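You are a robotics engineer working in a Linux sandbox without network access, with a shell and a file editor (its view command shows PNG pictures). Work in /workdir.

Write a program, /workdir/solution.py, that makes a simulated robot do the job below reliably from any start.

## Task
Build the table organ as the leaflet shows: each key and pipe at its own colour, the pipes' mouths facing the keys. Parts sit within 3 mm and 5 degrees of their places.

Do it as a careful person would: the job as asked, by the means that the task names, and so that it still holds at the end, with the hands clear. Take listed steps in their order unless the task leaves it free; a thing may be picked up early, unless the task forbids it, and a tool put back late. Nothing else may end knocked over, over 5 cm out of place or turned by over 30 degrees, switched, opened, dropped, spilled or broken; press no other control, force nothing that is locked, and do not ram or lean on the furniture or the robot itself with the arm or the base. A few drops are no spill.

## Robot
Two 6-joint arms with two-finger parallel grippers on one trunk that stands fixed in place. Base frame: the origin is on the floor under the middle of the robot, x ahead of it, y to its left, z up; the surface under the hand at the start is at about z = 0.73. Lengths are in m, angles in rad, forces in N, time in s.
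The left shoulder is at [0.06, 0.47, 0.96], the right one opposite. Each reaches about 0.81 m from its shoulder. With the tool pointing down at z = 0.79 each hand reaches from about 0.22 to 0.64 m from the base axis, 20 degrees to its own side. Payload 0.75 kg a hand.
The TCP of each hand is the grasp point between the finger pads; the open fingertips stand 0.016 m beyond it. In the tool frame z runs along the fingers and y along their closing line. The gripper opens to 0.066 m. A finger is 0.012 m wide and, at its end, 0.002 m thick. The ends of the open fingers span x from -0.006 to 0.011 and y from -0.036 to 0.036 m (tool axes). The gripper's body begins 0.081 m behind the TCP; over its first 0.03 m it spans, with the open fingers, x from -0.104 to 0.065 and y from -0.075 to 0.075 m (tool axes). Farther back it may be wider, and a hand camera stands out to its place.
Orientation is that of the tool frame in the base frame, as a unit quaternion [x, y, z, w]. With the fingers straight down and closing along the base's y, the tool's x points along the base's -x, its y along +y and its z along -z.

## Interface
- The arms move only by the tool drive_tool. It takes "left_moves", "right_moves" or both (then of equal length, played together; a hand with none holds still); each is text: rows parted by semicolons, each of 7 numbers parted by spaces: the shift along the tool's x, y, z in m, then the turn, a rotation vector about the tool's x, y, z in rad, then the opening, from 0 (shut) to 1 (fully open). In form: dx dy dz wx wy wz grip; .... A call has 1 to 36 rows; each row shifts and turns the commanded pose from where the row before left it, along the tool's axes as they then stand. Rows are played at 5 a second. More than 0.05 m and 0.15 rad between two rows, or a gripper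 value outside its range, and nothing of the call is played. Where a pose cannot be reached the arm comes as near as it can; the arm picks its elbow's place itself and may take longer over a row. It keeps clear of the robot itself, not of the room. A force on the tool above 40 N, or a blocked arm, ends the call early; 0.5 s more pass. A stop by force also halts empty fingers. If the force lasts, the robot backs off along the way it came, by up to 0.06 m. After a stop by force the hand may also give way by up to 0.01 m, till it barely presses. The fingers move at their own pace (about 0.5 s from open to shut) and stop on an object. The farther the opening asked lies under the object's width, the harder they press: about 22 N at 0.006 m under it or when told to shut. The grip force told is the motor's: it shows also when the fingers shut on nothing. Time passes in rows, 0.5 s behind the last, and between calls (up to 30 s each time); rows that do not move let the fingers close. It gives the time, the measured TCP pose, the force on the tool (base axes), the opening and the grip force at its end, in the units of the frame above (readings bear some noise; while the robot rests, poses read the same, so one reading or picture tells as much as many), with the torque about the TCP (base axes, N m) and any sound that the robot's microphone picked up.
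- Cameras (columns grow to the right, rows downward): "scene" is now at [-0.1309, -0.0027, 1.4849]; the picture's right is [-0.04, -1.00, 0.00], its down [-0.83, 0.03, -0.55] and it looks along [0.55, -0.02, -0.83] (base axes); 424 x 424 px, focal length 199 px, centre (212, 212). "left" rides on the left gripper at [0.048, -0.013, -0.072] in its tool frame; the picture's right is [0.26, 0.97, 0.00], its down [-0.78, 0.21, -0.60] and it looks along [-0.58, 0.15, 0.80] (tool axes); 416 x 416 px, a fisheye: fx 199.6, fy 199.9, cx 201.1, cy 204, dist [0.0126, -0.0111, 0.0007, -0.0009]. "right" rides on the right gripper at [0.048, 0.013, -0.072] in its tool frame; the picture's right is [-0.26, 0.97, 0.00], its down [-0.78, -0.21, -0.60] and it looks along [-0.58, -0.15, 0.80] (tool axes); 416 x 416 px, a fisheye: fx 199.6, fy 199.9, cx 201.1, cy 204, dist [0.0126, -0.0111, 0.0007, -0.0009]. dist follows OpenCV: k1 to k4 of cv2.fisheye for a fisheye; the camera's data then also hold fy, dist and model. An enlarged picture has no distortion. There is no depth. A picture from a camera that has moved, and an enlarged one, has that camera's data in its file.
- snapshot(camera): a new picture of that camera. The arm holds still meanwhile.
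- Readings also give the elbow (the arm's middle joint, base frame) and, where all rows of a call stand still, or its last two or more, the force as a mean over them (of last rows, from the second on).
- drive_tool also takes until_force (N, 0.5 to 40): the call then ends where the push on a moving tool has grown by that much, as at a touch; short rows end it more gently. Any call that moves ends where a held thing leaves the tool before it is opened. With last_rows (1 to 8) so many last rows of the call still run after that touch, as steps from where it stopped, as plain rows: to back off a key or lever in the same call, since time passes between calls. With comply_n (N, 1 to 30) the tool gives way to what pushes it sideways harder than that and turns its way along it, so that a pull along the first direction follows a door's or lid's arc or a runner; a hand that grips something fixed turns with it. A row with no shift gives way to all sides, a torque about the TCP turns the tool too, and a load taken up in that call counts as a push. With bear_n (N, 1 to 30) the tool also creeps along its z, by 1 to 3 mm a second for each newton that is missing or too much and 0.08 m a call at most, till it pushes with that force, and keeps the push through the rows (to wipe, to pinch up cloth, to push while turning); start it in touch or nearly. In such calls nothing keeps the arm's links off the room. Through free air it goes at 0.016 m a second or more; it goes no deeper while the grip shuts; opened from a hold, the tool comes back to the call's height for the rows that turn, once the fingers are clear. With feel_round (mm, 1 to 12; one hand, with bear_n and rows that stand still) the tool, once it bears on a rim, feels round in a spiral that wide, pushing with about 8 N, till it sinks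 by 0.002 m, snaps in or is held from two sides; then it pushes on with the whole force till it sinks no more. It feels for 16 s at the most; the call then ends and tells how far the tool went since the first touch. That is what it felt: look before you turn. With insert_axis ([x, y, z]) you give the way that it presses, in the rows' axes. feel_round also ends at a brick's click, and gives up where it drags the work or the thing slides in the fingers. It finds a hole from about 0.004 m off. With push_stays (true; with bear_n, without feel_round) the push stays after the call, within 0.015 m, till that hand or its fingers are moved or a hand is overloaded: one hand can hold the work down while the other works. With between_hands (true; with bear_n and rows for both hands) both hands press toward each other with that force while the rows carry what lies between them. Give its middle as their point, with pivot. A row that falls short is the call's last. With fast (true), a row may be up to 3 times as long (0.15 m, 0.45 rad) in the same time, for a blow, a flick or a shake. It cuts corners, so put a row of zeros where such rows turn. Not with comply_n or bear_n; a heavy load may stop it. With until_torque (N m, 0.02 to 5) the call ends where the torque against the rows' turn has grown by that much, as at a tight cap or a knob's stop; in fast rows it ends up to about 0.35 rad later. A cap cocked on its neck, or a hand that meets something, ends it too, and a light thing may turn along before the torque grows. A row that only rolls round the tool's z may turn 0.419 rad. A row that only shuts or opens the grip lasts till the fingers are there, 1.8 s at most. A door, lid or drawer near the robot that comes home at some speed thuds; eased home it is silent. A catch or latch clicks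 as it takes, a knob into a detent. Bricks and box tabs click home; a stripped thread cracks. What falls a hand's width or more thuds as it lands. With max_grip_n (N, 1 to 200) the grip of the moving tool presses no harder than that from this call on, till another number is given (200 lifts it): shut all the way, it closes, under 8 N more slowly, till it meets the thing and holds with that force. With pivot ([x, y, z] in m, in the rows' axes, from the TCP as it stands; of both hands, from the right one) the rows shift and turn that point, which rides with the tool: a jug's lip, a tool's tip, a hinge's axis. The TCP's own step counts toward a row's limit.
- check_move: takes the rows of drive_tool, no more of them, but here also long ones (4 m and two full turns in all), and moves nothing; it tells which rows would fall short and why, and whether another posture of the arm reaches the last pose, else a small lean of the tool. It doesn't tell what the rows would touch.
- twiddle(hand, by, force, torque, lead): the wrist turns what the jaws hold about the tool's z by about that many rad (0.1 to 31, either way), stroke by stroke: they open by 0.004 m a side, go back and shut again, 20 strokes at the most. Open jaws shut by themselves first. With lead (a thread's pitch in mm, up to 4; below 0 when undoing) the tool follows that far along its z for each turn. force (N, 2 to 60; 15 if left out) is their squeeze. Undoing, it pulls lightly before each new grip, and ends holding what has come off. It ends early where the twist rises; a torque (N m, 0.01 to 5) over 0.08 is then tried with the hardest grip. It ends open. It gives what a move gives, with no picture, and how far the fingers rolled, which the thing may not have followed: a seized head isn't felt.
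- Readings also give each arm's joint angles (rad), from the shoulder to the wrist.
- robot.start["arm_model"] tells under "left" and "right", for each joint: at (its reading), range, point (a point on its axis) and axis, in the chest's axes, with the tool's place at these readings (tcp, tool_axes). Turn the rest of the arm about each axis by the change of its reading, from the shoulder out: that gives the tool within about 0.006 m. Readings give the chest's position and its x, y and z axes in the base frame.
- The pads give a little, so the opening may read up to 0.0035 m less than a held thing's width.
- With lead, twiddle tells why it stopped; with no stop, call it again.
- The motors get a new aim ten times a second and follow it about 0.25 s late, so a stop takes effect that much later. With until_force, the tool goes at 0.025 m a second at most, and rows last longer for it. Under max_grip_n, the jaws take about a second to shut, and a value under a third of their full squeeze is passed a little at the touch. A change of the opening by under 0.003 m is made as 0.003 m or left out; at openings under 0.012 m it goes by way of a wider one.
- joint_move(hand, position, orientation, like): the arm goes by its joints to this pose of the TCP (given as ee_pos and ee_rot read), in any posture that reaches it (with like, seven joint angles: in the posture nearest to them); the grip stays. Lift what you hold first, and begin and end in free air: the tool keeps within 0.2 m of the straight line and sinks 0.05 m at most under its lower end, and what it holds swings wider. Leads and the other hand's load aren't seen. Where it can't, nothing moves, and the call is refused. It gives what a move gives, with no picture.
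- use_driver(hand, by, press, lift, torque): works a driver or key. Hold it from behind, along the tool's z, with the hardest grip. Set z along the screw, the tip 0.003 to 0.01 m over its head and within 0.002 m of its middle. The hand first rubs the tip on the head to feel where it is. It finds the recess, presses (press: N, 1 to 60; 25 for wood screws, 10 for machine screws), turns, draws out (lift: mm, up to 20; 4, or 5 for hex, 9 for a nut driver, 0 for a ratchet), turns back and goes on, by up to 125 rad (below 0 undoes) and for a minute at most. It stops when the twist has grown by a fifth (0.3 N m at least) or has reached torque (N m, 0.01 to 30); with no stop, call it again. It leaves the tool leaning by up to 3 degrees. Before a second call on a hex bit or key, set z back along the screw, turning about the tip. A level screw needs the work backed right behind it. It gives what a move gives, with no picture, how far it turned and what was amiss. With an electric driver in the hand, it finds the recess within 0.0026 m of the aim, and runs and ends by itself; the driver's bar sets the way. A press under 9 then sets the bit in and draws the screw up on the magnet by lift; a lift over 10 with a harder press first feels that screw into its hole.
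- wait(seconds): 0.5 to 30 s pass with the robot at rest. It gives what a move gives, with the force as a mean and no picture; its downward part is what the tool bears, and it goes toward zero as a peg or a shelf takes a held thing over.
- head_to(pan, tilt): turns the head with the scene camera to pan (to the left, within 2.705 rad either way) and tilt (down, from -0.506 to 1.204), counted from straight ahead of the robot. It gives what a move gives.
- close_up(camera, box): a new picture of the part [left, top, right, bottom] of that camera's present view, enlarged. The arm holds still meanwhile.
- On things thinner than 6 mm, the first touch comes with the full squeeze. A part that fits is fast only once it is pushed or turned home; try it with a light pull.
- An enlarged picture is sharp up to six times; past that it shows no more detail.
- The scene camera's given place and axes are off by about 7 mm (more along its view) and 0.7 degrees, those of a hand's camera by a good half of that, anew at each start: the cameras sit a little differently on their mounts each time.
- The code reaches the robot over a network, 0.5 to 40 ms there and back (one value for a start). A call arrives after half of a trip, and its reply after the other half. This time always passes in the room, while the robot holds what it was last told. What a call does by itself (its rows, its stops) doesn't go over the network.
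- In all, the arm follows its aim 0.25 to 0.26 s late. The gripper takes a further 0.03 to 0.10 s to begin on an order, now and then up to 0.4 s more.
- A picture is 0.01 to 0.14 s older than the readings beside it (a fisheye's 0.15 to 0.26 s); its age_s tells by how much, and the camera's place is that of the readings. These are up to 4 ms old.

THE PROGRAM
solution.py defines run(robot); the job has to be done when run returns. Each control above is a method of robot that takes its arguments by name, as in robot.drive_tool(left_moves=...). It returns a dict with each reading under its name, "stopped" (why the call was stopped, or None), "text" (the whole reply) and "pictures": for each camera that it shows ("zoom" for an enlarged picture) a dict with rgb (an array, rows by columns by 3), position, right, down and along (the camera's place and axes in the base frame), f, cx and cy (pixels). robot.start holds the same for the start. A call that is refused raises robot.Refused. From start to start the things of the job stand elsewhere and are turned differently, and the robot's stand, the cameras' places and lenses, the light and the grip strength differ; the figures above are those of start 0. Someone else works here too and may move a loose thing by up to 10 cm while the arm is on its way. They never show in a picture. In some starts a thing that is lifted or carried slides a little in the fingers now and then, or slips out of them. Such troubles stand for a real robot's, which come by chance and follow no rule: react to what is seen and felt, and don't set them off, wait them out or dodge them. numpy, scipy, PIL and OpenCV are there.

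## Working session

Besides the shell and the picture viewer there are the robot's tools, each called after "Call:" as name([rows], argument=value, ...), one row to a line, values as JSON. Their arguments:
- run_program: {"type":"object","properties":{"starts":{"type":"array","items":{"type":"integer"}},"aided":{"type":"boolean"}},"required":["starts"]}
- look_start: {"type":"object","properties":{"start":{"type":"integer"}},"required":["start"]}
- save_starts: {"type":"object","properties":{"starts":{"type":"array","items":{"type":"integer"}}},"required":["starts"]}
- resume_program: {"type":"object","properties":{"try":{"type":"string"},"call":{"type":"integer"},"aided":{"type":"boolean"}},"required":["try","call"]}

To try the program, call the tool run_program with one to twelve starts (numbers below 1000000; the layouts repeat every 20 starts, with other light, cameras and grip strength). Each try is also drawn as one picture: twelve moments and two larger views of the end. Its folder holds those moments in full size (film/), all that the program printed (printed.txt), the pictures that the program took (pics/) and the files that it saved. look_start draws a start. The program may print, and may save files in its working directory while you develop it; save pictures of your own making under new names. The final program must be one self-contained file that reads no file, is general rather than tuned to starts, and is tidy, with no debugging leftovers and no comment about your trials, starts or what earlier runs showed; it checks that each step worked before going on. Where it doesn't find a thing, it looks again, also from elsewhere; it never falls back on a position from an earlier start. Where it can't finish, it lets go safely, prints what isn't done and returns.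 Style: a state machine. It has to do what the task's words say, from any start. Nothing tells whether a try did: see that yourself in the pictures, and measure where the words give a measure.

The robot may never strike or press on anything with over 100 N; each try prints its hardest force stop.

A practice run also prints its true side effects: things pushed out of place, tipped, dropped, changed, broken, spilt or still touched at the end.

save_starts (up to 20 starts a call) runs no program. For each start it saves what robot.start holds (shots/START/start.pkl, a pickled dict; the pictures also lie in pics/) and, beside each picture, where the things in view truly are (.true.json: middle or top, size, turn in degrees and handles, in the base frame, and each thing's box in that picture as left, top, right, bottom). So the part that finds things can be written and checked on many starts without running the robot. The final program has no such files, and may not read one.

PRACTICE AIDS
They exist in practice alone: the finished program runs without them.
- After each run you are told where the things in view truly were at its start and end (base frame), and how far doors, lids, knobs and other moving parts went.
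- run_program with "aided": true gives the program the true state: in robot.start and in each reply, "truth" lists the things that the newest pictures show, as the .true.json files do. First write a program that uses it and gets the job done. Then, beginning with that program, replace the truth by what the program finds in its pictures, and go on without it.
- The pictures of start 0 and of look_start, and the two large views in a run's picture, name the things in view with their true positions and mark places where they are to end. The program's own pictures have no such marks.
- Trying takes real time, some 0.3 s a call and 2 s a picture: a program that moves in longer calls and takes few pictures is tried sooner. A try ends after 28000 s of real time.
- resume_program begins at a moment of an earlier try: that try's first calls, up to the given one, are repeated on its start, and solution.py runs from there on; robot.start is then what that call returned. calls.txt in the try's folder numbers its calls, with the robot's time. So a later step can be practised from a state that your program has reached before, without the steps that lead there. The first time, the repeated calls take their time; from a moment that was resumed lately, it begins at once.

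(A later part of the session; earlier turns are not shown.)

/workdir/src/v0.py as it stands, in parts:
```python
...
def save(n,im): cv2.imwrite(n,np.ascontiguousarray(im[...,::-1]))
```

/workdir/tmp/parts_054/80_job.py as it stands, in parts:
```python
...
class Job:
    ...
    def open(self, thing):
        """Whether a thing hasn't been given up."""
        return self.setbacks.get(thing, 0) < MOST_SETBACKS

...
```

Call:
run_program(starts=[2000,2001,2002,2003,2004,2005,2006,2007,2008,2009])

```text
start 2000: the program ran to its end; ended at 1231 s after 1226 calls; force stops 0; side effects: none; picture: runs/055_start2000/film.png
truly, at the start (base frame, m): organ wind chest middle [0.497, -0.026, 0.769], turned 87.0 degrees; black key rail middle [0.271, 0.009, 0.748], turned -91.0 degrees; pipe rack board middle [0.358, -0.001, 0.75], turned -95.0 degrees; red organ key middle [0.597, -0.286, 0.738], turned -168.0 degrees; orange organ key middle [0.373, -0.339, 0.738], turned -80.0 degrees; yellow organ key middle [0.498, -0.514, 0.738], turned -172.0 degrees; green organ key middle [0.317, -0.236, 0.738], turned -97.0 degrees; teal organ key middle [0.336, -0.468, 0.738], turned -174.0 degrees; blue organ key middle [0.466, -0.332, 0.738], turned 154.0 degrees; purple organ key middle [0.333, -0.287, 0.738], turned -88.0 degrees; pink organ key middle [0.488, -0.251, 0.738], turned -85.0 degrees; red lipped organ pipe middle [0.448, 0.271, 0.841], turned -81.0 degrees; orange lipped organ pipe middle [0.445, 0.388, 0.833], turned -103.0 degrees; yellow lipped organ pipe middle [0.45, 0.213, 0.825], turned -84.0 degrees; green lipped organ pipe middle [0.447, 0.329, 0.821], turned -69.0 degrees; teal lipped organ pipe middle [0.375, 0.328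, 0.815], turned -95.0 degrees
truly, at the end (base frame, m): organ wind chest middle [0.497, -0.026, 0.769], turned 87.0 degrees; black key rail middle [0.505, -0.026, 0.805], turned -93.0 degrees; pipe rack board middle [0.442, -0.023, 0.806], turned -93.0 degrees; red organ key middle [0.532, -0.153, 0.804], turned 88.0 degrees; orange organ key middle [0.532, -0.117, 0.804], turned 87.0 degrees; yellow organ key middle [0.535, -0.082, 0.804], turned 88.0 degrees; green organ key middle [0.536, -0.046, 0.804], turned 88.0 degrees; teal organ key middle [0.538, -0.01, 0.804], turned 87.0 degrees; blue organ key middle [0.539, 0.026, 0.804], turned 88.0 degrees; purple organ key middle [0.542, 0.062, 0.804], turned 87.0 degrees; pink organ key middle [0.543, 0.098, 0.804], turned 87.0 degrees; red lipped organ pipe middle [0.437, -0.149, 0.891], turned 88.0 degrees; orange lipped organ pipe middle [0.439, -0.114, 0.883], turned 88.0 degrees; yellow lipped organ pipe middle [0.44, -0.078, 0.875], turned 87.0 degrees; green lipped organ pipe middle [0.444, -0.04, 0.872], turned 87.0 degrees; teal lipped organ pipe middle [0.444, -0.006, 0.865], turned 88.0 degrees
Setback: the pink key can't be taken to its place as it is held.
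Setback: the yellow pipe doesn't sit right.
The organ is built.

start 2001: the program ran to its end; ended at 1573 s after 1613 calls; force stops 1, the hardest at 40 N; side effects: none; picture: runs/055_start2001/film.png
truly, at the start (base frame, m): organ wind chest middle [0.45, -0.051, 0.769], turned -89.0 degrees; black key rail middle [0.224, 0.056, 0.748], turned -91.0 degrees; pipe rack board middle [0.282, 0.026, 0.75], turned -92.0 degrees; red organ key middle [0.457, -0.342, 0.738], turned -75.0 degrees; orange organ key middle [0.286, -0.421, 0.738], turned -82.0 degrees; yellow organ key middle [0.483, -0.553, 0.738], turned 108.0 degrees; green organ key middle [0.249, -0.194, 0.738], turned -91.0 degrees; teal organ key middle [0.303, -0.5, 0.738], turned 90.0 degrees; blue organ key middle [0.435, -0.399, 0.738], turned -101.0 degrees; purple organ key middle [0.33, -0.268, 0.738], turned -84.0 degrees; pink organ key middle [0.451, -0.284, 0.738], turned -105.0 degrees; red lipped organ pipe middle [0.517, 0.313, 0.841], turned -54.0 degrees; orange lipped organ pipe middle [0.462, 0.416, 0.833], turned -76.0 degrees; yellow lipped organ pipe middle [0.545, 0.262, 0.825], turned -57.0 degrees; green lipped organ pipe middle [0.49, 0.364, 0.821], turned -42.0 degrees; teal lipped organ pipe middle [0.426, 0.33, 0.815], turned -68.0 degrees
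truly, at the end (base frame, m): organ wind chest middle [0.415, -0.042, 0.769], turned -80.0 degrees; black key rail middle [0.407, -0.043, 0.805], turned 100.0 degrees; pipe rack board middle [0.47, -0.032, 0.806], turned -80.0 degrees; red organ key middle [0.353, 0.076, 0.804], turned -83.0 degrees; orange organ key middle [0.36, 0.041, 0.804], turned -80.0 degrees; yellow organ key middle [0.367, 0.005, 0.804], turned -80.0 degrees; green organ key middle [0.372, -0.03, 0.804], turned -80.0 degrees; teal organ key middle [0.379, -0.066, 0.804], turned -80.0 degrees; blue organ key middle [0.386, -0.101, 0.804], turned -80.0 degrees; purple organ key middle [0.392, -0.137, 0.804], turned -80.0 degrees; pink organ key middle [0.398, -0.172, 0.804], turned -80.0 degrees; red lipped organ pipe middle [0.447, 0.092, 0.891], turned -80.0 degrees; orange lipped organ pipe middle [0.453, 0.056, 0.883], turned -80.0 degrees; yellow lipped organ pipe middle [0.459, 0.021, 0.875], turned -79.0 degrees; green lipped organ pipe middle [0.466, -0.014, 0.872], turned -82.0 degrees; teal lipped organ pipe middle [0.472, -0.05, 0.865], turned -82.0 degrees
Setback: the red key doesn't go in.
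Setback: the key rail doesn't go in.
Setback: the right arm was stopped: stopped (right hand): the force on the tool passed its limit at 40 N (the readings are from after the stop); the commanded pose is now the measured one.
Setback: the chest isn't where it was.
Setback: the red pipe doesn't sit right.
Setback: the red pipe doesn't sit right.
Setback: the red pipe doesn't sit right.
The organ is built.

start 2002: the program ran to its end; ended at 1382 s after 1431 calls; force stops 0; side effects: none; picture: runs/055_start2002/film.png
truly, at the start (base frame, m): organ wind chest middle [0.482, 0.022, 0.769], turned -92.0 degrees; black key rail middle [0.259, 0.022, 0.748], turned -91.0 degrees; pipe rack board middle [0.342, 0.027, 0.75], turned -85.0 degrees; red organ key middle [0.532, -0.27, 0.738], turned -80.0 degrees; orange organ key middle [0.461, -0.406, 0.738], turned -96.0 degrees; yellow organ key middle [0.514, -0.485, 0.738], turned -178.0 degrees; green organ key middle [0.362, -0.231, 0.738], turned -106.0 degrees; teal organ key middle [0.278, -0.462, 0.738], turned 36.0 degrees; blue organ key middle [0.505, -0.341, 0.738], turned -114.0 degrees; purple organ key middle [0.378, -0.33, 0.738], turned -81.0 degrees; pink organ key middle [0.477, -0.203, 0.738], turned -100.0 degrees; red lipped organ pipe middle [0.55, 0.339, 0.841], turned -65.0 degrees; orange lipped organ pipe middle [0.515, 0.451, 0.833], turned -87.0 degrees; yellow lipped organ pipe middle [0.567, 0.284, 0.825], turned -68.0 degrees; green lipped organ pipe middle [0.532, 0.394, 0.821], turned -53.0 degrees; teal lipped organ pipe middle [0.463, 0.374, 0.815], turned -79.0 degrees
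truly, at the end (base frame, m): organ wind chest middle [0.483, 0.021, 0.769], turned -92.0 degrees; black key rail middle [0.475, 0.021, 0.805], turned -92.0 degrees; pipe rack board middle [0.538, 0.02, 0.806], turned -92.0 degrees; red organ key middle [0.448, 0.149, 0.804], turned -92.0 degrees; orange organ key middle [0.446, 0.114, 0.804], turned -92.0 degrees; yellow organ key middle [0.445, 0.077, 0.804], turned -92.0 degrees; green organ key middle [0.443, 0.042, 0.804], turned -92.0 degrees; teal organ key middle [0.443, 0.005, 0.804], turned -91.0 degrees; blue organ key middle [0.44, -0.031, 0.804], turned -92.0 degrees; purple organ key middle [0.44, -0.066, 0.804], turned -92.0 degrees; pink organ key middle [0.439, -0.103, 0.804], turned -92.0 degrees; red lipped organ pipe middle [0.541, 0.146, 0.891], turned -92.0 degrees; orange lipped organ pipe middle [0.54, 0.11, 0.883], turned -93.0 degrees; yellow lipped organ pipe middle [0.539, 0.074, 0.875], turned -92.0 degrees; green lipped organ pipe middle [0.538, 0.038, 0.872], turned -93.0 degrees; teal lipped organ pipe middle [0.536, 0.001, 0.865], turned -92.0 degrees
Setback: the red key can't be taken to its place as it is held.
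Setback: the orange key can't be taken to its place as it is held.
Setback: the orange key isn't where it was.
Setback: the orange pipe doesn't sit right.
The organ is built.

start 2003: the program ran to its end; ended at 1274 s after 1301 calls; force stops 0; side effects: none; picture: runs/055_start2003/film.png
truly, at the start (base frame, m): organ wind chest middle [0.487, 0.013, 0.769], turned -91.0 degrees; black key rail middle [0.278, -0.01, 0.748], turned -89.0 degrees; pipe rack board middle [0.358, 0.013, 0.75], turned -90.0 degrees; red organ key middle [0.454, -0.296, 0.738], turned -92.0 degrees; orange organ key middle [0.347, -0.377, 0.738], turned -63.0 degrees; yellow organ key middle [0.491, -0.453, 0.738], turned 158.0 degrees; green organ key middle [0.325, -0.222, 0.738], turned 110.0 degrees; teal organ key middle [0.286, -0.492, 0.738], turned 144.0 degrees; blue organ key middle [0.562, -0.329, 0.738], turned -117.0 degrees; purple organ key middle [0.301, -0.294, 0.738], turned -73.0 degrees; pink organ key middle [0.562, -0.229, 0.738], turned 3.0 degrees; red lipped organ pipe middle [0.471, 0.332, 0.841], turned -74.0 degrees; orange lipped organ pipe middle [0.455, 0.448, 0.833], turned -96.0 degrees; yellow lipped organ pipe middle [0.479, 0.275, 0.825], turned -77.0 degrees; green lipped organ pipe middle [0.463, 0.389, 0.821], turned -62.0 degrees; teal lipped organ pipe middle [0.391, 0.38, 0.815], turned -88.0 degrees
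truly, at the end (base frame, m): organ wind chest middle [0.488, 0.013, 0.769], turned -91.0 degrees; black key rail middle [0.48, 0.012, 0.805], turned -91.0 degrees; pipe rack board middle [0.544, 0.012, 0.806], turned -91.0 degrees; red organ key middle [0.449, 0.14, 0.804], turned -91.0 degrees; orange organ key middle [0.449, 0.103, 0.804], turned -91.0 degrees; yellow organ key middle [0.449, 0.068, 0.804], turned -90.0 degrees; green organ key middle [0.449, 0.031, 0.804], turned -91.0 degrees; teal organ key middle [0.448, -0.005, 0.804], turned -91.0 degrees; blue organ key middle [0.446, -0.042, 0.804], turned -91.0 degrees; purple organ key middle [0.447, -0.076, 0.804], turned -91.0 degrees; pink organ key middle [0.447, -0.113, 0.804], turned -91.0 degrees; red lipped organ pipe middle [0.544, 0.138, 0.891], turned -91.0 degrees; orange lipped organ pipe middle [0.544, 0.102, 0.883], turned -91.0 degrees; yellow lipped organ pipe middle [0.543, 0.066, 0.875], turned -91.0 degrees; green lipped organ pipe middle [0.542, 0.03, 0.872], turned -91.0 degrees; teal lipped organ pipe middle [0.543, -0.006, 0.865], turned -91.0 degrees
The organ is built.

start 2004: the program ran to its end; ended at 1326 s after 1380 calls; force stops 0; side effects: none; picture: runs/055_start2004/film.png
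truly, at the start (base frame, m): organ wind chest middle [0.491, -0.014, 0.769], turned -87.0 degrees; black key rail middle [0.263, -0.049, 0.748], turned -88.0 degrees; pipe rack board middle [0.326, 0.024, 0.75], turned -92.0 degrees; red organ key middle [0.601, -0.303, 0.738], turned -62.0 degrees; orange organ key middle [0.354, -0.395, 0.738], turned -96.0 degrees; yellow organ key middle [0.562, -0.482, 0.738], turned -30.0 degrees; green organ key middle [0.363, -0.254, 0.738], turned -96.0 degrees; teal organ key middle [0.441, -0.523, 0.738], turned 109.0 degrees; blue organ key middle [0.517, -0.33, 0.738], turned -12.0 degrees; purple organ key middle [0.361, -0.312, 0.738], turned -82.0 degrees; pink organ key middle [0.483, -0.229, 0.738], turned 76.0 degrees; red lipped organ pipe middle [0.586, 0.307, 0.841], turned -89.0 degrees; orange lipped organ pipe middle [0.6, 0.423, 0.833], turned -111.0 degrees; yellow lipped organ pipe middle [0.58, 0.25, 0.825], turned -92.0 degrees; green lipped organ pipe middle [0.593, 0.365, 0.821], turned -77.0 degrees; teal lipped organ pipe middle [0.522, 0.374, 0.815], turned -103.0 degrees
truly, at the end (base frame, m): organ wind chest middle [0.492, -0.013, 0.769], turned -87.0 degrees; black key rail middle [0.485, -0.013, 0.805], turned -87.0 degrees; pipe rack board middle [0.548, -0.011, 0.806], turned -87.0 degrees; red organ key middle [0.445, 0.111, 0.804], turned -88.0 degrees; orange organ key middle [0.449, 0.076, 0.804], turned -88.0 degrees; yellow organ key middle [0.449, 0.039, 0.804], turned -87.0 degrees; green organ key middle [0.451, 0.004, 0.804], turned -87.0 degrees; teal organ key middle [0.454, -0.033, 0.804], turned -88.0 degrees; blue organ key middle [0.456, -0.07, 0.804], turned -87.0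 degrees; purple organ key middle [0.458, -0.105, 0.804], turned -87.0 degrees; pink organ key middle [0.459, -0.141, 0.804], turned -87.0 degrees; red lipped organ pipe middle [0.54, 0.115, 0.891], turned -88.0 degrees; orange lipped organ pipe middle [0.542, 0.08, 0.883], turned -87.0 degrees; yellow lipped organ pipe middle [0.544, 0.044, 0.875], turned -87.0 degrees; green lipped organ pipe middle [0.546, 0.008, 0.872], turned -87.0 degrees; teal lipped organ pipe middle [0.548, -0.029, 0.865], turned -87.0 degrees
Setback: the red key can't be taken to its place as it is held.
The organ is built.

start 2005: the program ran to its end; ended at 1217 s after 1267 calls; force stops 0; side effects: none; picture: runs/055_start2005/film.png
truly, at the start (base frame, m): organ wind chest middle [0.493, -0.05, 0.769], turned -90.0 degrees; black key rail middle [0.265, -0.043, 0.748], turned -96.0 degrees; pipe rack board middle [0.352, -0.054, 0.75], turned -98.0 degrees; red organ key middle [0.494, -0.343, 0.738], turned -112.0 degrees; orange organ key middle [0.376, -0.391, 0.738], turned -99.0 degrees; yellow organ key middle [0.425, -0.525, 0.738], turned -41.0 degrees; green organ key middle [0.359, -0.256, 0.738], turned 88.0 degrees; teal organ key middle [0.283, -0.375, 0.738], turned -8.0 degrees; blue organ key middle [0.49, -0.452, 0.738], turned 179.0 degrees; purple organ key middle [0.369, -0.327, 0.738], turned -97.0 degrees; pink organ key middle [0.469, -0.266, 0.738], turned 78.0 degrees; red lipped organ pipe middle [0.455, 0.23, 0.841], turned -88.0 degrees; orange lipped organ pipe middle [0.467, 0.346, 0.833], turned -110.0 degrees; yellow lipped organ pipe middle [0.449, 0.172, 0.825], turned -91.0 degrees; green lipped organ pipe middle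 [0.461, 0.288, 0.821], turned -76.0 degrees; teal lipped organ pipe middle [0.389, 0.295, 0.815], turned -102.0 degrees
truly, at the end (base frame, m): organ wind chest middle [0.494, -0.05, 0.769], turned -90.0 degrees; black key rail middle [0.486, -0.049, 0.805], turned 90.0 degrees; pipe rack board middle [0.55, -0.05, 0.806], turned -90.0 degrees; red organ key middle [0.453, 0.075, 0.804], turned -90.0 degrees; orange organ key middle [0.453, 0.04, 0.804], turned -91.0 degrees; yellow organ key middle [0.454, 0.004, 0.804], turned -90.0 degrees; green organ key middle [0.454, -0.031, 0.804], turned -90.0 degrees; teal organ key middle [0.454, -0.067, 0.804], turned -90.0 degrees; blue organ key middle [0.454, -0.103, 0.804], turned -90.0 degrees; purple organ key middle [0.454, -0.14, 0.804], turned -90.0 degrees; pink organ key middle [0.454, -0.175, 0.804], turned -90.0 degrees; red lipped organ pipe middle [0.549, 0.077, 0.891], turned -90.0 degrees; orange lipped organ pipe middle [0.548, 0.04, 0.883], turned -90.0 degrees; yellow lipped organ pipe middle [0.549, 0.004, 0.875], turned -92.0 degrees; green lipped organ pipe middle [0.548, -0.031, 0.872], turned -90.0 degrees; teal lipped organ pipe middle [0.548, -0.067, 0.865], turned -90.0 degrees
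Setback: the orange key doesn't go in.
Setback: the yellow pipe doesn't sit right.
The organ is built.

start 2006: the program ran to its end; ended at 1378 s after 1410 calls; force stops 0; side effects: none; picture: runs/055_start2006/film.png
truly, at the start (base frame, m): organ wind chest middle [0.479, 0.02, 0.769], turned -92.0 degrees; black key rail middle [0.266, -0.018, 0.748], turned -95.0 degrees; pipe rack board middle [0.346, 0.0, 0.75], turned -91.0 degrees; red organ key middle [0.498, -0.258, 0.738], turned -73.0 degrees; orange organ key middle [0.432, -0.409, 0.738], turned -89.0 degrees; yellow organ key middle [0.534, -0.482, 0.738], turned -127.0 degrees; green organ key middle [0.339, -0.236, 0.738], turned 112.0 degrees; teal organ key middle [0.411, -0.498, 0.738], turned -52.0 degrees; blue organ key middle [0.469, -0.342, 0.738], turned -113.0 degrees; purple organ key middle [0.335, -0.309, 0.738], turned -106.0 degrees; pink organ key middle [0.58, -0.268, 0.738], turned 171.0 degrees; red lipped organ pipe middle [0.382, 0.302, 0.841], turned -108.0 degrees; orange lipped organ pipe middle [0.434, 0.407, 0.833], turned -130.0 degrees; yellow lipped organ pipe middle [0.357, 0.25, 0.825], turned -111.0 degrees; green lipped organ pipe middle [0.408, 0.354, 0.821], turned -96.0 degrees; teal lipped organ pipe middle [0.343, 0.386, 0.815], turned -122.0 degrees
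truly, at the end (base frame, m): organ wind chest middle [0.479, 0.02, 0.769], turned -92.0 degrees; black key rail middle [0.471, 0.02, 0.805], turned -92.0 degrees; pipe rack board middle [0.535, 0.018, 0.806], turned -92.0 degrees; red organ key middle [0.443, 0.148, 0.804], turned -93.0 degrees; orange organ key middle [0.443, 0.112, 0.804], turned -92.0 degrees; yellow organ key middle [0.441, 0.076, 0.804], turned -92.0 degrees; green organ key middle [0.439, 0.039, 0.804], turned -92.0 degrees; teal organ key middle [0.438, 0.003, 0.804], turned -92.0 degrees; blue organ key middle [0.437, -0.032, 0.804], turned -92.0 degrees; purple organ key middle [0.436, -0.068, 0.804], turned -93.0 degrees; pink organ key middle [0.434, -0.104, 0.804], turned -93.0 degrees; red lipped organ pipe middle [0.539, 0.143, 0.891], turned -93.0 degrees; orange lipped organ pipe middle [0.537, 0.107, 0.883], turned -92.0 degrees; yellow lipped organ pipe middle [0.536, 0.071, 0.875], turned -91.0 degrees; green lipped organ pipe middle [0.534, 0.036, 0.872], turned -92.0 degrees; teal lipped organ pipe middle [0.533, -0.001, 0.865], turned -93.0 degrees
Setback: the red key can't be taken to its place as it is held.
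Setback: the yellow pipe doesn't sit right.
The organ is built.

start 2007: the program ran to its end; ended at 1341 s after 1410 calls; force stops 0; side effects: none; picture: runs/055_start2007/film.png
truly, at the start (base frame, m): organ wind chest middle [0.507, -0.026, 0.769], turned -90.0 degrees; black key rail middle [0.269, -0.088, 0.748], turned -92.0 degrees; pipe rack board middle [0.333, 0.051, 0.75], turned -92.0 degrees; red organ key middle [0.539, -0.341, 0.738], turned -73.0 degrees; orange organ key middle [0.335, -0.45, 0.738], turned -168.0 degrees; yellow organ key middle [0.471, -0.484, 0.738], turned -147.0 degrees; green organ key middle [0.355, -0.179, 0.738], turned -77.0 degrees; teal organ key middle [0.407, -0.467, 0.738], turned 6.0 degrees; blue organ key middle [0.361, -0.283, 0.738], turned -112.0 degrees; purple organ key middle [0.414, -0.363, 0.738], turned -97.0 degrees; pink organ key middle [0.541, -0.261, 0.738], turned -93.0 degrees; red lipped organ pipe middle [0.558, 0.262, 0.841], turned -92.0 degrees; orange lipped organ pipe middle [0.579, 0.377, 0.833], turned -114.0 degrees; yellow lipped organ pipe middle [0.547, 0.205, 0.825], turned -95.0 degrees; green lipped organ pipe middle [0.568, 0.319, 0.821], turned -80.0 degrees; teal lipped organ pipe middle [0.497, 0.332, 0.815], turned -106.0 degrees
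truly, at the end (base frame, m): organ wind chest middle [0.507, -0.026, 0.769], turned -90.0 degrees; black key rail middle [0.499, -0.026, 0.805], turned 90.0 degrees; pipe rack board middle [0.562, -0.026, 0.806], turned -90.0 degrees; red organ key middle [0.466, 0.1, 0.804], turned -90.0 degrees; orange organ key middle [0.467, 0.064, 0.804], turned -89.0 degrees; yellow organ key middle [0.467, 0.028, 0.804], turned -90.0 degrees; green organ key middle [0.467, -0.007, 0.804], turned -90.0 degrees; teal organ key middle [0.466, -0.044, 0.804], turned -90.0 degrees; blue organ key middle [0.467, -0.08, 0.804], turned -90.0 degrees; purple organ key middle [0.467, -0.116, 0.804], turned -90.0 degrees; pink organ key middle [0.468, -0.152, 0.804], turned -90.0 degrees; red lipped organ pipe middle [0.561, 0.099, 0.891], turned -90.0 degrees; orange lipped organ pipe middle [0.561, 0.064, 0.883], turned -90.0 degrees; yellow lipped organ pipe middle [0.561, 0.027, 0.875], turned -90.0 degrees; green lipped organ pipe middle [0.561, -0.008, 0.872], turned -90.0 degrees; teal lipped organ pipe middle [0.561, -0.045, 0.865], turned -90.0 degrees
Setback: the red key can't be taken to its place as it is held.
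Setback: the teal pipe doesn't sit right.
The organ is built.

start 2008: the program ran to its end; ended at 1199 s after 1254 calls; force stops 0; side effects: none; picture: runs/055_start2008/film.png
truly, at the start (base frame, m): organ wind chest middle [0.44, -0.062, 0.769], turned -93.0 degrees; black key rail middle [0.222, 0.103, 0.748], turned -87.0 degrees; pipe rack board middle [0.287, -0.056, 0.75], turned -87.0 degrees; red organ key middle [0.494, -0.342, 0.738], turned -107.0 degrees; orange organ key middle [0.299, -0.406, 0.738], turned 112.0 degrees; yellow organ key middle [0.5, -0.5, 0.738], turned 36.0 degrees; green organ key middle [0.254, -0.293, 0.738], turned -75.0 degrees; teal organ key middle [0.296, -0.477, 0.738], turned -61.0 degrees; blue organ key middle [0.457, -0.403, 0.738], turned -79.0 degrees; purple organ key middle [0.36, -0.341, 0.738], turned -73.0 degrees; pink organ key middle [0.517, -0.281, 0.738], turned 75.0 degrees; red lipped organ pipe middle [0.439, 0.271, 0.841], turned -80.0 degrees; orange lipped organ pipe middle [0.436, 0.388, 0.833], turned -102.0 degrees; yellow lipped organ pipe middle [0.441, 0.213, 0.825], turned -83.0 degrees; green lipped organ pipe middle [0.437, 0.329, 0.821], turned -68.0 degrees; teal lipped organ pipe middle [0.365, 0.327, 0.815], turned -94.0 degrees
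truly, at the end (base frame, m): organ wind chest middle [0.441, -0.062, 0.769], turned -93.0 degrees; black key rail middle [0.433, -0.061, 0.805], turned -93.0 degrees; pipe rack board middle [0.496, -0.064, 0.806], turned 87.0 degrees; red organ key middle [0.406, 0.066, 0.804], turned -93.0 degrees; orange organ key middle [0.406, 0.031, 0.804], turned -93.0 degrees; yellow organ key middle [0.403, -0.006, 0.804], turned -92.0 degrees; green organ key middle [0.401, -0.042, 0.804], turned -93.0 degrees; teal organ key middle [0.4, -0.078, 0.804], turned -93.0 degrees; blue organ key middle [0.397, -0.114, 0.804], turned -93.0 degrees; purple organ key middle [0.396, -0.15, 0.804], turned -93.0 degrees; pink organ key middle [0.395, -0.186, 0.804], turned -93.0 degrees; red lipped organ pipe middle [0.502, 0.062, 0.891], turned -93.0 degrees; orange lipped organ pipe middle [0.5, 0.025, 0.883], turned -93.0 degrees; yellow lipped organ pipe middle [0.498, -0.011, 0.875], turned -92.0 degrees; green lipped organ pipe middle [0.496, -0.047, 0.872], turned -93.0 degrees; teal lipped organ pipe middle [0.495, -0.082, 0.865], turned -93.0 degrees
Setback: the orange pipe doesn't sit right.
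The organ is built.

start 2009: the program ran to its end; ended at 1704 s after 1594 calls; force stops 0; side effects: none; picture: runs/055_start2009/film.png
truly, at the start (base frame, m): organ wind chest middle [0.617, -0.064, 0.769], turned 8.0 degrees; black key rail middle [0.315, -0.192, 0.748], turned -95.0 degrees; pipe rack board middle [0.398, -0.116, 0.75], turned -90.0 degrees; red organ key middle [0.632, -0.418, 0.738], turned -69.0 degrees; orange organ key middle [0.369, -0.506, 0.738], turned 97.0 degrees; yellow organ key middle [0.612, -0.662, 0.738], turned 167.0 degrees; green organ key middle [0.354, -0.396, 0.738], turned -73.0 degrees; teal organ key middle [0.376, -0.577, 0.738], turned 57.0 degrees; blue organ key middle [0.516, -0.585, 0.738], turned -36.0 degrees; purple organ key middle [0.43, -0.452, 0.738], turned -93.0 degrees; pink organ key middle [0.607, -0.278, 0.738], turned 90.0 degrees; red lipped organ pipe middle [0.545, 0.2, 0.841], turned -73.0 degrees; orange lipped organ pipe middle [0.527, 0.315, 0.833], turned -95.0 degrees; yellow lipped organ pipe middle [0.553, 0.142, 0.825], turned -76.0 degrees; green lipped organ pipe middle [0.536, 0.257, 0.821], turned -61.0 degrees; teal lipped organ pipe middle [0.465, 0.246, 0.815], turned -87.0 degrees
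truly, at the end (base frame, m): organ wind chest middle [0.439, -0.033, 0.769], turned 1.0 degrees; black key rail middle [0.439, -0.04, 0.805], turned -179.0 degrees; pipe rack board middle [0.438, 0.023, 0.806], turned 1.0 degrees; red organ key middle [0.314, -0.076, 0.804], turned 1.0 degrees; orange organ key middle [0.35, -0.074, 0.804], turned 1.0 degrees; yellow organ key middle [0.386, -0.074, 0.804], turned 1.0 degrees; green organ key middle [0.422, -0.072, 0.804], turned 1.0 degrees; teal organ key middle [0.458, -0.073, 0.804], turned 1.0 degrees; blue organ key middle [0.494, -0.072, 0.804], turned 2.0 degrees; purple organ key middle [0.529, -0.072, 0.804], turned 1.0 degrees; pink organ key middle [0.565, -0.071, 0.804], turned 1.0 degrees; red lipped organ pipe middle [0.312, 0.019, 0.891], turned 1.0 degrees; orange lipped organ pipe middle [0.348, 0.02, 0.883], turned 1.0 degrees; yellow lipped organ pipe middle [0.384, 0.021, 0.875], turned 1.0 degrees; green lipped organ pipe middle [0.42, 0.021, 0.872], turned 1.0 degrees; teal lipped organ pipe middle [0.456, 0.022, 0.865], turned 2.0 degrees
Setback: the red key isn't where it was.
Setback: the right arm can't reach there.
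Setback: the pink key can't be taken to its place as it is held.
Setback: the blue key doesn't sit right.
Setback: the pink pipe can't be taken to its place as it is held.
Setback: the pink pipe isn't where it was.
The organ is built.
```

```bash
cd /workdir; ls runs/055_start2000 runs/055_start2000/film; ls runs/055_start2000/pics | tail -4; cat runs/055_start2000/printed.txt; python -c "
from PIL import Image
print(Image.open('runs/055_start2000/film.png').size)
import glob
for f in sorted(glob.glob('runs/055_start2000/film/*')): print(f, Image.open(f).size if f.endswith('png') or f.endswith('jpg') else '')"
```

```text
runs/055_start2000:
calls.txt
film
film.png
pics
printed.txt
solution.py

runs/055_start2000/film:
00_0s.png
01_45s.png
02_80s.png
03_130s.png
04_204s.png
05_284s.png
06_436s.png
07_568s.png
08_700s.png
09_864s.png
10_1011s.png
11_1231s.png
990_left.json
990_left.png
995_left.json
995_left.png
Setback: the pink key can't be taken to its place as it is held.
Setback: the yellow pipe doesn't sit right.
The organ is built.
(1280, 1000)
runs/055_start2000/film/00_0s.png (640, 400)
runs/055_start2000/film/01_45s.png (640, 400)
runs/055_start2000/film/02_80s.png (640, 400)
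runs/055_start2000/film/03_130s.png (640, 400)
runs/055_start2000/film/04_204s.png (640, 400)
runs/055_start2000/film/05_284s.png (640, 400)
runs/055_start2000/film/06_436s.png (640, 400)
runs/055_start2000/film/07_568s.png (640, 400)
runs/055_start2000/film/08_700s.png (640, 400)
runs/055_start2000/film/09_864s.png (640, 400)
runs/055_start2000/film/10_1011s.png (640, 400)
runs/055_start2000/film/11_1231s.png (640, 400)
```

View /workdir/runs/055_start2001/film.png

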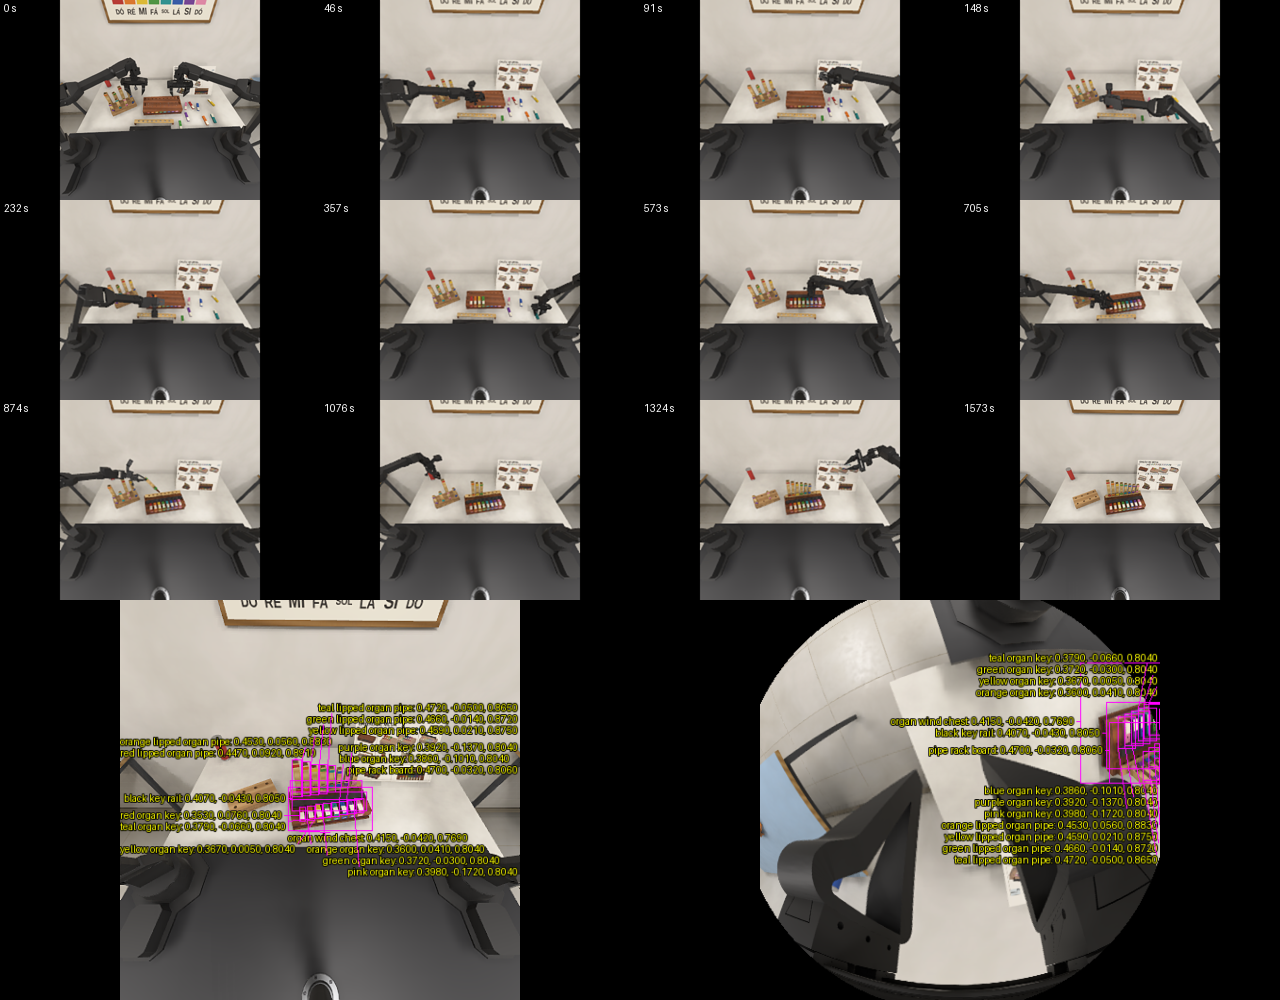

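```bash
cd /workdir && cat > judge.py <<'P'
import numpy as np,sys
N='chest rail rack kR kO kY kG kT kB kP kK pR pO pY pG pT'.split()
nx=(np.arange(8)-3.5)*36
NOM=np.array([(0,0,769),(0,-8,805),(0,56,806)]+[(x,-40.4,804) for x in nx]+[(x,54.5,z) for x,z in zip(nx,(891,883,875,872,865))],float)
for line in open(sys.argv[1]):
    s,d=line.split(':'); A=np.array([r.split() for r in d.split(';')],float); assert A.shape==(16,4),(s,A.shape)
    best=None
    for dy in np.linspace(-.5,.5,11):   # the chest's turn is given in whole degrees
        a=np.radians(A[0,3]+dy); R=np.array([[np.cos(a),-np.sin(a)],[np.sin(a),np.cos(a)]])
        e=np.c_[(A[:,:2]-A[0,:2])@R,A[:,2]]-NOM; n=np.linalg.norm(e,axis=1)
        if best is None or (n**2).sum()<(best**2).sum(): best=n
    t=(A[:,3]-A[0,3]+180)%360-180; t[1:3]=(t[1:3]+90)%180-90
    print(s,'worst %.1f mm (%s), %.0f deg (%s)'%(best.max(),N[best.argmax()],abs(t).max(),N[abs(t).argmax()]))
P
cat > tmp/end055.txt <<'E'
2000:497 -26 769 87;505 -26 805 -93;442 -23 806 -93;532 -153 804 88;532 -117 804 87;535 -82 804 88;536 -46 804 88;538 -10 804 87;539 26 804 88;542 62 804 87;543 98 804 87;437 -149 891 88;439 -114 883 88;440 -78 875 87;444 -40 872 87;444 -6 865 88
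2001:415 -42 769 -80;407 -43 805 100;470 -32 806 -80;353 76 804 -83;360 41 804 -80;367 5 804 -80;372 -30 804 -80;379 -66 804 -80;386 -101 804 -80;392 -137 804 -80;398 -172 804 -80;447 92 891 -80;453 56 883 -80;459 21 875 -79;466 -14 872 -82;472 -50 865 -82
2002:483 21 769 -92;475 21 805 -92;538 20 806 -92;448 149 804 -92;446 114 804 -92;445 77 804 -92;443 42 804 -92;443 5 804 -91;440 -31 804 -92;440 -66 804 -92;439 -103 804 -92;541 146 891 -92;540 110 883 -93;539 74 875 -92;538 38 872 -93;536 1 865 -92
2003:488 13 769 -91;480 12 805 -91;544 12 806 -91;449 140 804 -91;449 103 804 -91;449 68 804 -90;449 31 804 -91;448 -5 804 -91;446 -42 804 -91;447 -76 804 -91;447 -113 804 -91;544 138 891 -91;544 102 883 -91;543 66 875 -91;542 30 872 -91;543 -6 865 -91
2004:492 -13 769 -87;485 -13 805 -87;548 -11 806 -87;445 111 804 -88;449 76 804 -88;449 39 804 -87;451 4 804 -87;454 -33 804 -88;456 -70 804 -87;458 -105 804 -87;459 -141 804 -87;540 115 891 -88;542 80 883 -87;544 44 875 -87;546 8 872 -87;548 -29 865 -87
2005:494 -50 769 -90;486 -49 805 90;550 -50 806 -90;453 75 804 -90;453 40 804 -91;454 4 804 -90;454 -31 804 -90;454 -67 804 -90;454 -103 804 -90;454 -140 804 -90;454 -175 804 -90;549 77 891 -90;548 40 883 -90;549 4 875 -92;548 -31 872 -90;548 -67 865 -90
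2006:479 20 769 -92;471 20 805 -92;535 18 806 -92;443 148 804 -93;443 112 804 -92;441 76 804 -92;439 39 804 -92;438 3 804 -92;437 -32 804 -92;436 -68 804 -93;434 -104 804 -93;539 143 891 -93;537 107 883 -92;536 71 875 -91;534 36 872 -92;533 -1 865 -93
2007:507 -26 769 -90;499 -26 805 90;562 -26 806 -90;466 100 804 -90;467 64 804 -89;467 28 804 -90;467 -7 804 -90;466 -44 804 -90;467 -80 804 -90;467 -116 804 -90;468 -152 804 -90;561 99 891 -90;561 64 883 -90;561 27 875 -90;561 -8 872 -90;561 -45 865 -90
2008:441 -62 769 -93;433 -61 805 -93;496 -64 806 87;406 66 804 -93;406 31 804 -93;403 -6 804 -92;401 -42 804 -93;400 -78 804 -93;397 -114 804 -93;396 -150 804 -93;395 -186 804 -93;502 62 891 -93;500 25 883 -93;498 -11 875 -92;496 -47 872 -93;495 -82 865 -93
2009:439 -33 769 1;439 -40 805 -179;438 23 806 1;314 -76 804 1;350 -74 804 1;386 -74 804 1;422 -72 804 1;458 -73 804 1;494 -72 804 2;529 -72 804 1;565 -71 804 1;312 19 891 1;348 20 883 1;384 21 875 1;420 21 872 1;456 22 865 2
E
python judge.py tmp/end055.txt; tail -8 runs/055_start2000/calls.txt | cut -c1-200; ls runs/055_start2000/pics | sort -n | tail -6
```

```text
2000 worst 2.7 mm (pG), 1 deg (kR)
2001 worst 1.8 mm (kB), 3 deg (kR)
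2002 worst 1.7 mm (kO), 1 deg (kT)
2003 worst 1.8 mm (kB), 1 deg (kY)
2004 worst 2.4 mm (kO), 1 deg (kR)
2005 worst 1.2 mm (pR), 2 deg (pY)
2006 worst 1.0 mm (kP), 1 deg (kR)
2007 worst 1.2 mm (pT), 1 deg (kO)
2008 worst 1.5 mm (kO), 1 deg (kY)
2009 worst 1.7 mm (kG), 1 deg (kB)
1215 1223.8 s wait
1216 1223.8 s snapshot
1217 1225.5 s joint_move
1218 1226.9 s joint_move
1219 1228.2 s joint_move
1220 1229.5 s joint_move
1221 1230.5 s wait
1222 1230.5 s close_up
1278_left.json
1278_left.png
1282_left.json
1282_left.png
1288_zoom.json
1288_zoom.png
```

```bash
cd /workdir && cat > ends.py <<'P'
import glob,sys,os
from PIL import Image,ImageDraw
run=sys.argv[1]; ds=sorted(glob.glob(f'runs/{run}_start*'))
for k in range(0,len(ds),6):
    W=Image.new('RGB',(3*600,2*600))
    for i,d in enumerate(ds[k:k+6]):
        f=max(glob.glob(d+'/pics/*_zoom.png'),key=lambda f:int(os.path.basename(f).split('_')[0]))
        im=Image.open(f).convert('RGB'); s=600/max(im.size); im=im.resize((int(im.size[0]*s),int(im.size[1]*s)),Image.LANCZOS)
        ImageDraw.Draw(im).text((4,4),d[9:]+' '+os.path.basename(f),fill=(255,0,0)); W.paste(im,(i%3*600,i//3*600))
    W.save(f'tmp/ends_{run}_{k//6}.png')
P
python ends.py 055
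```

```text
(no output)
```

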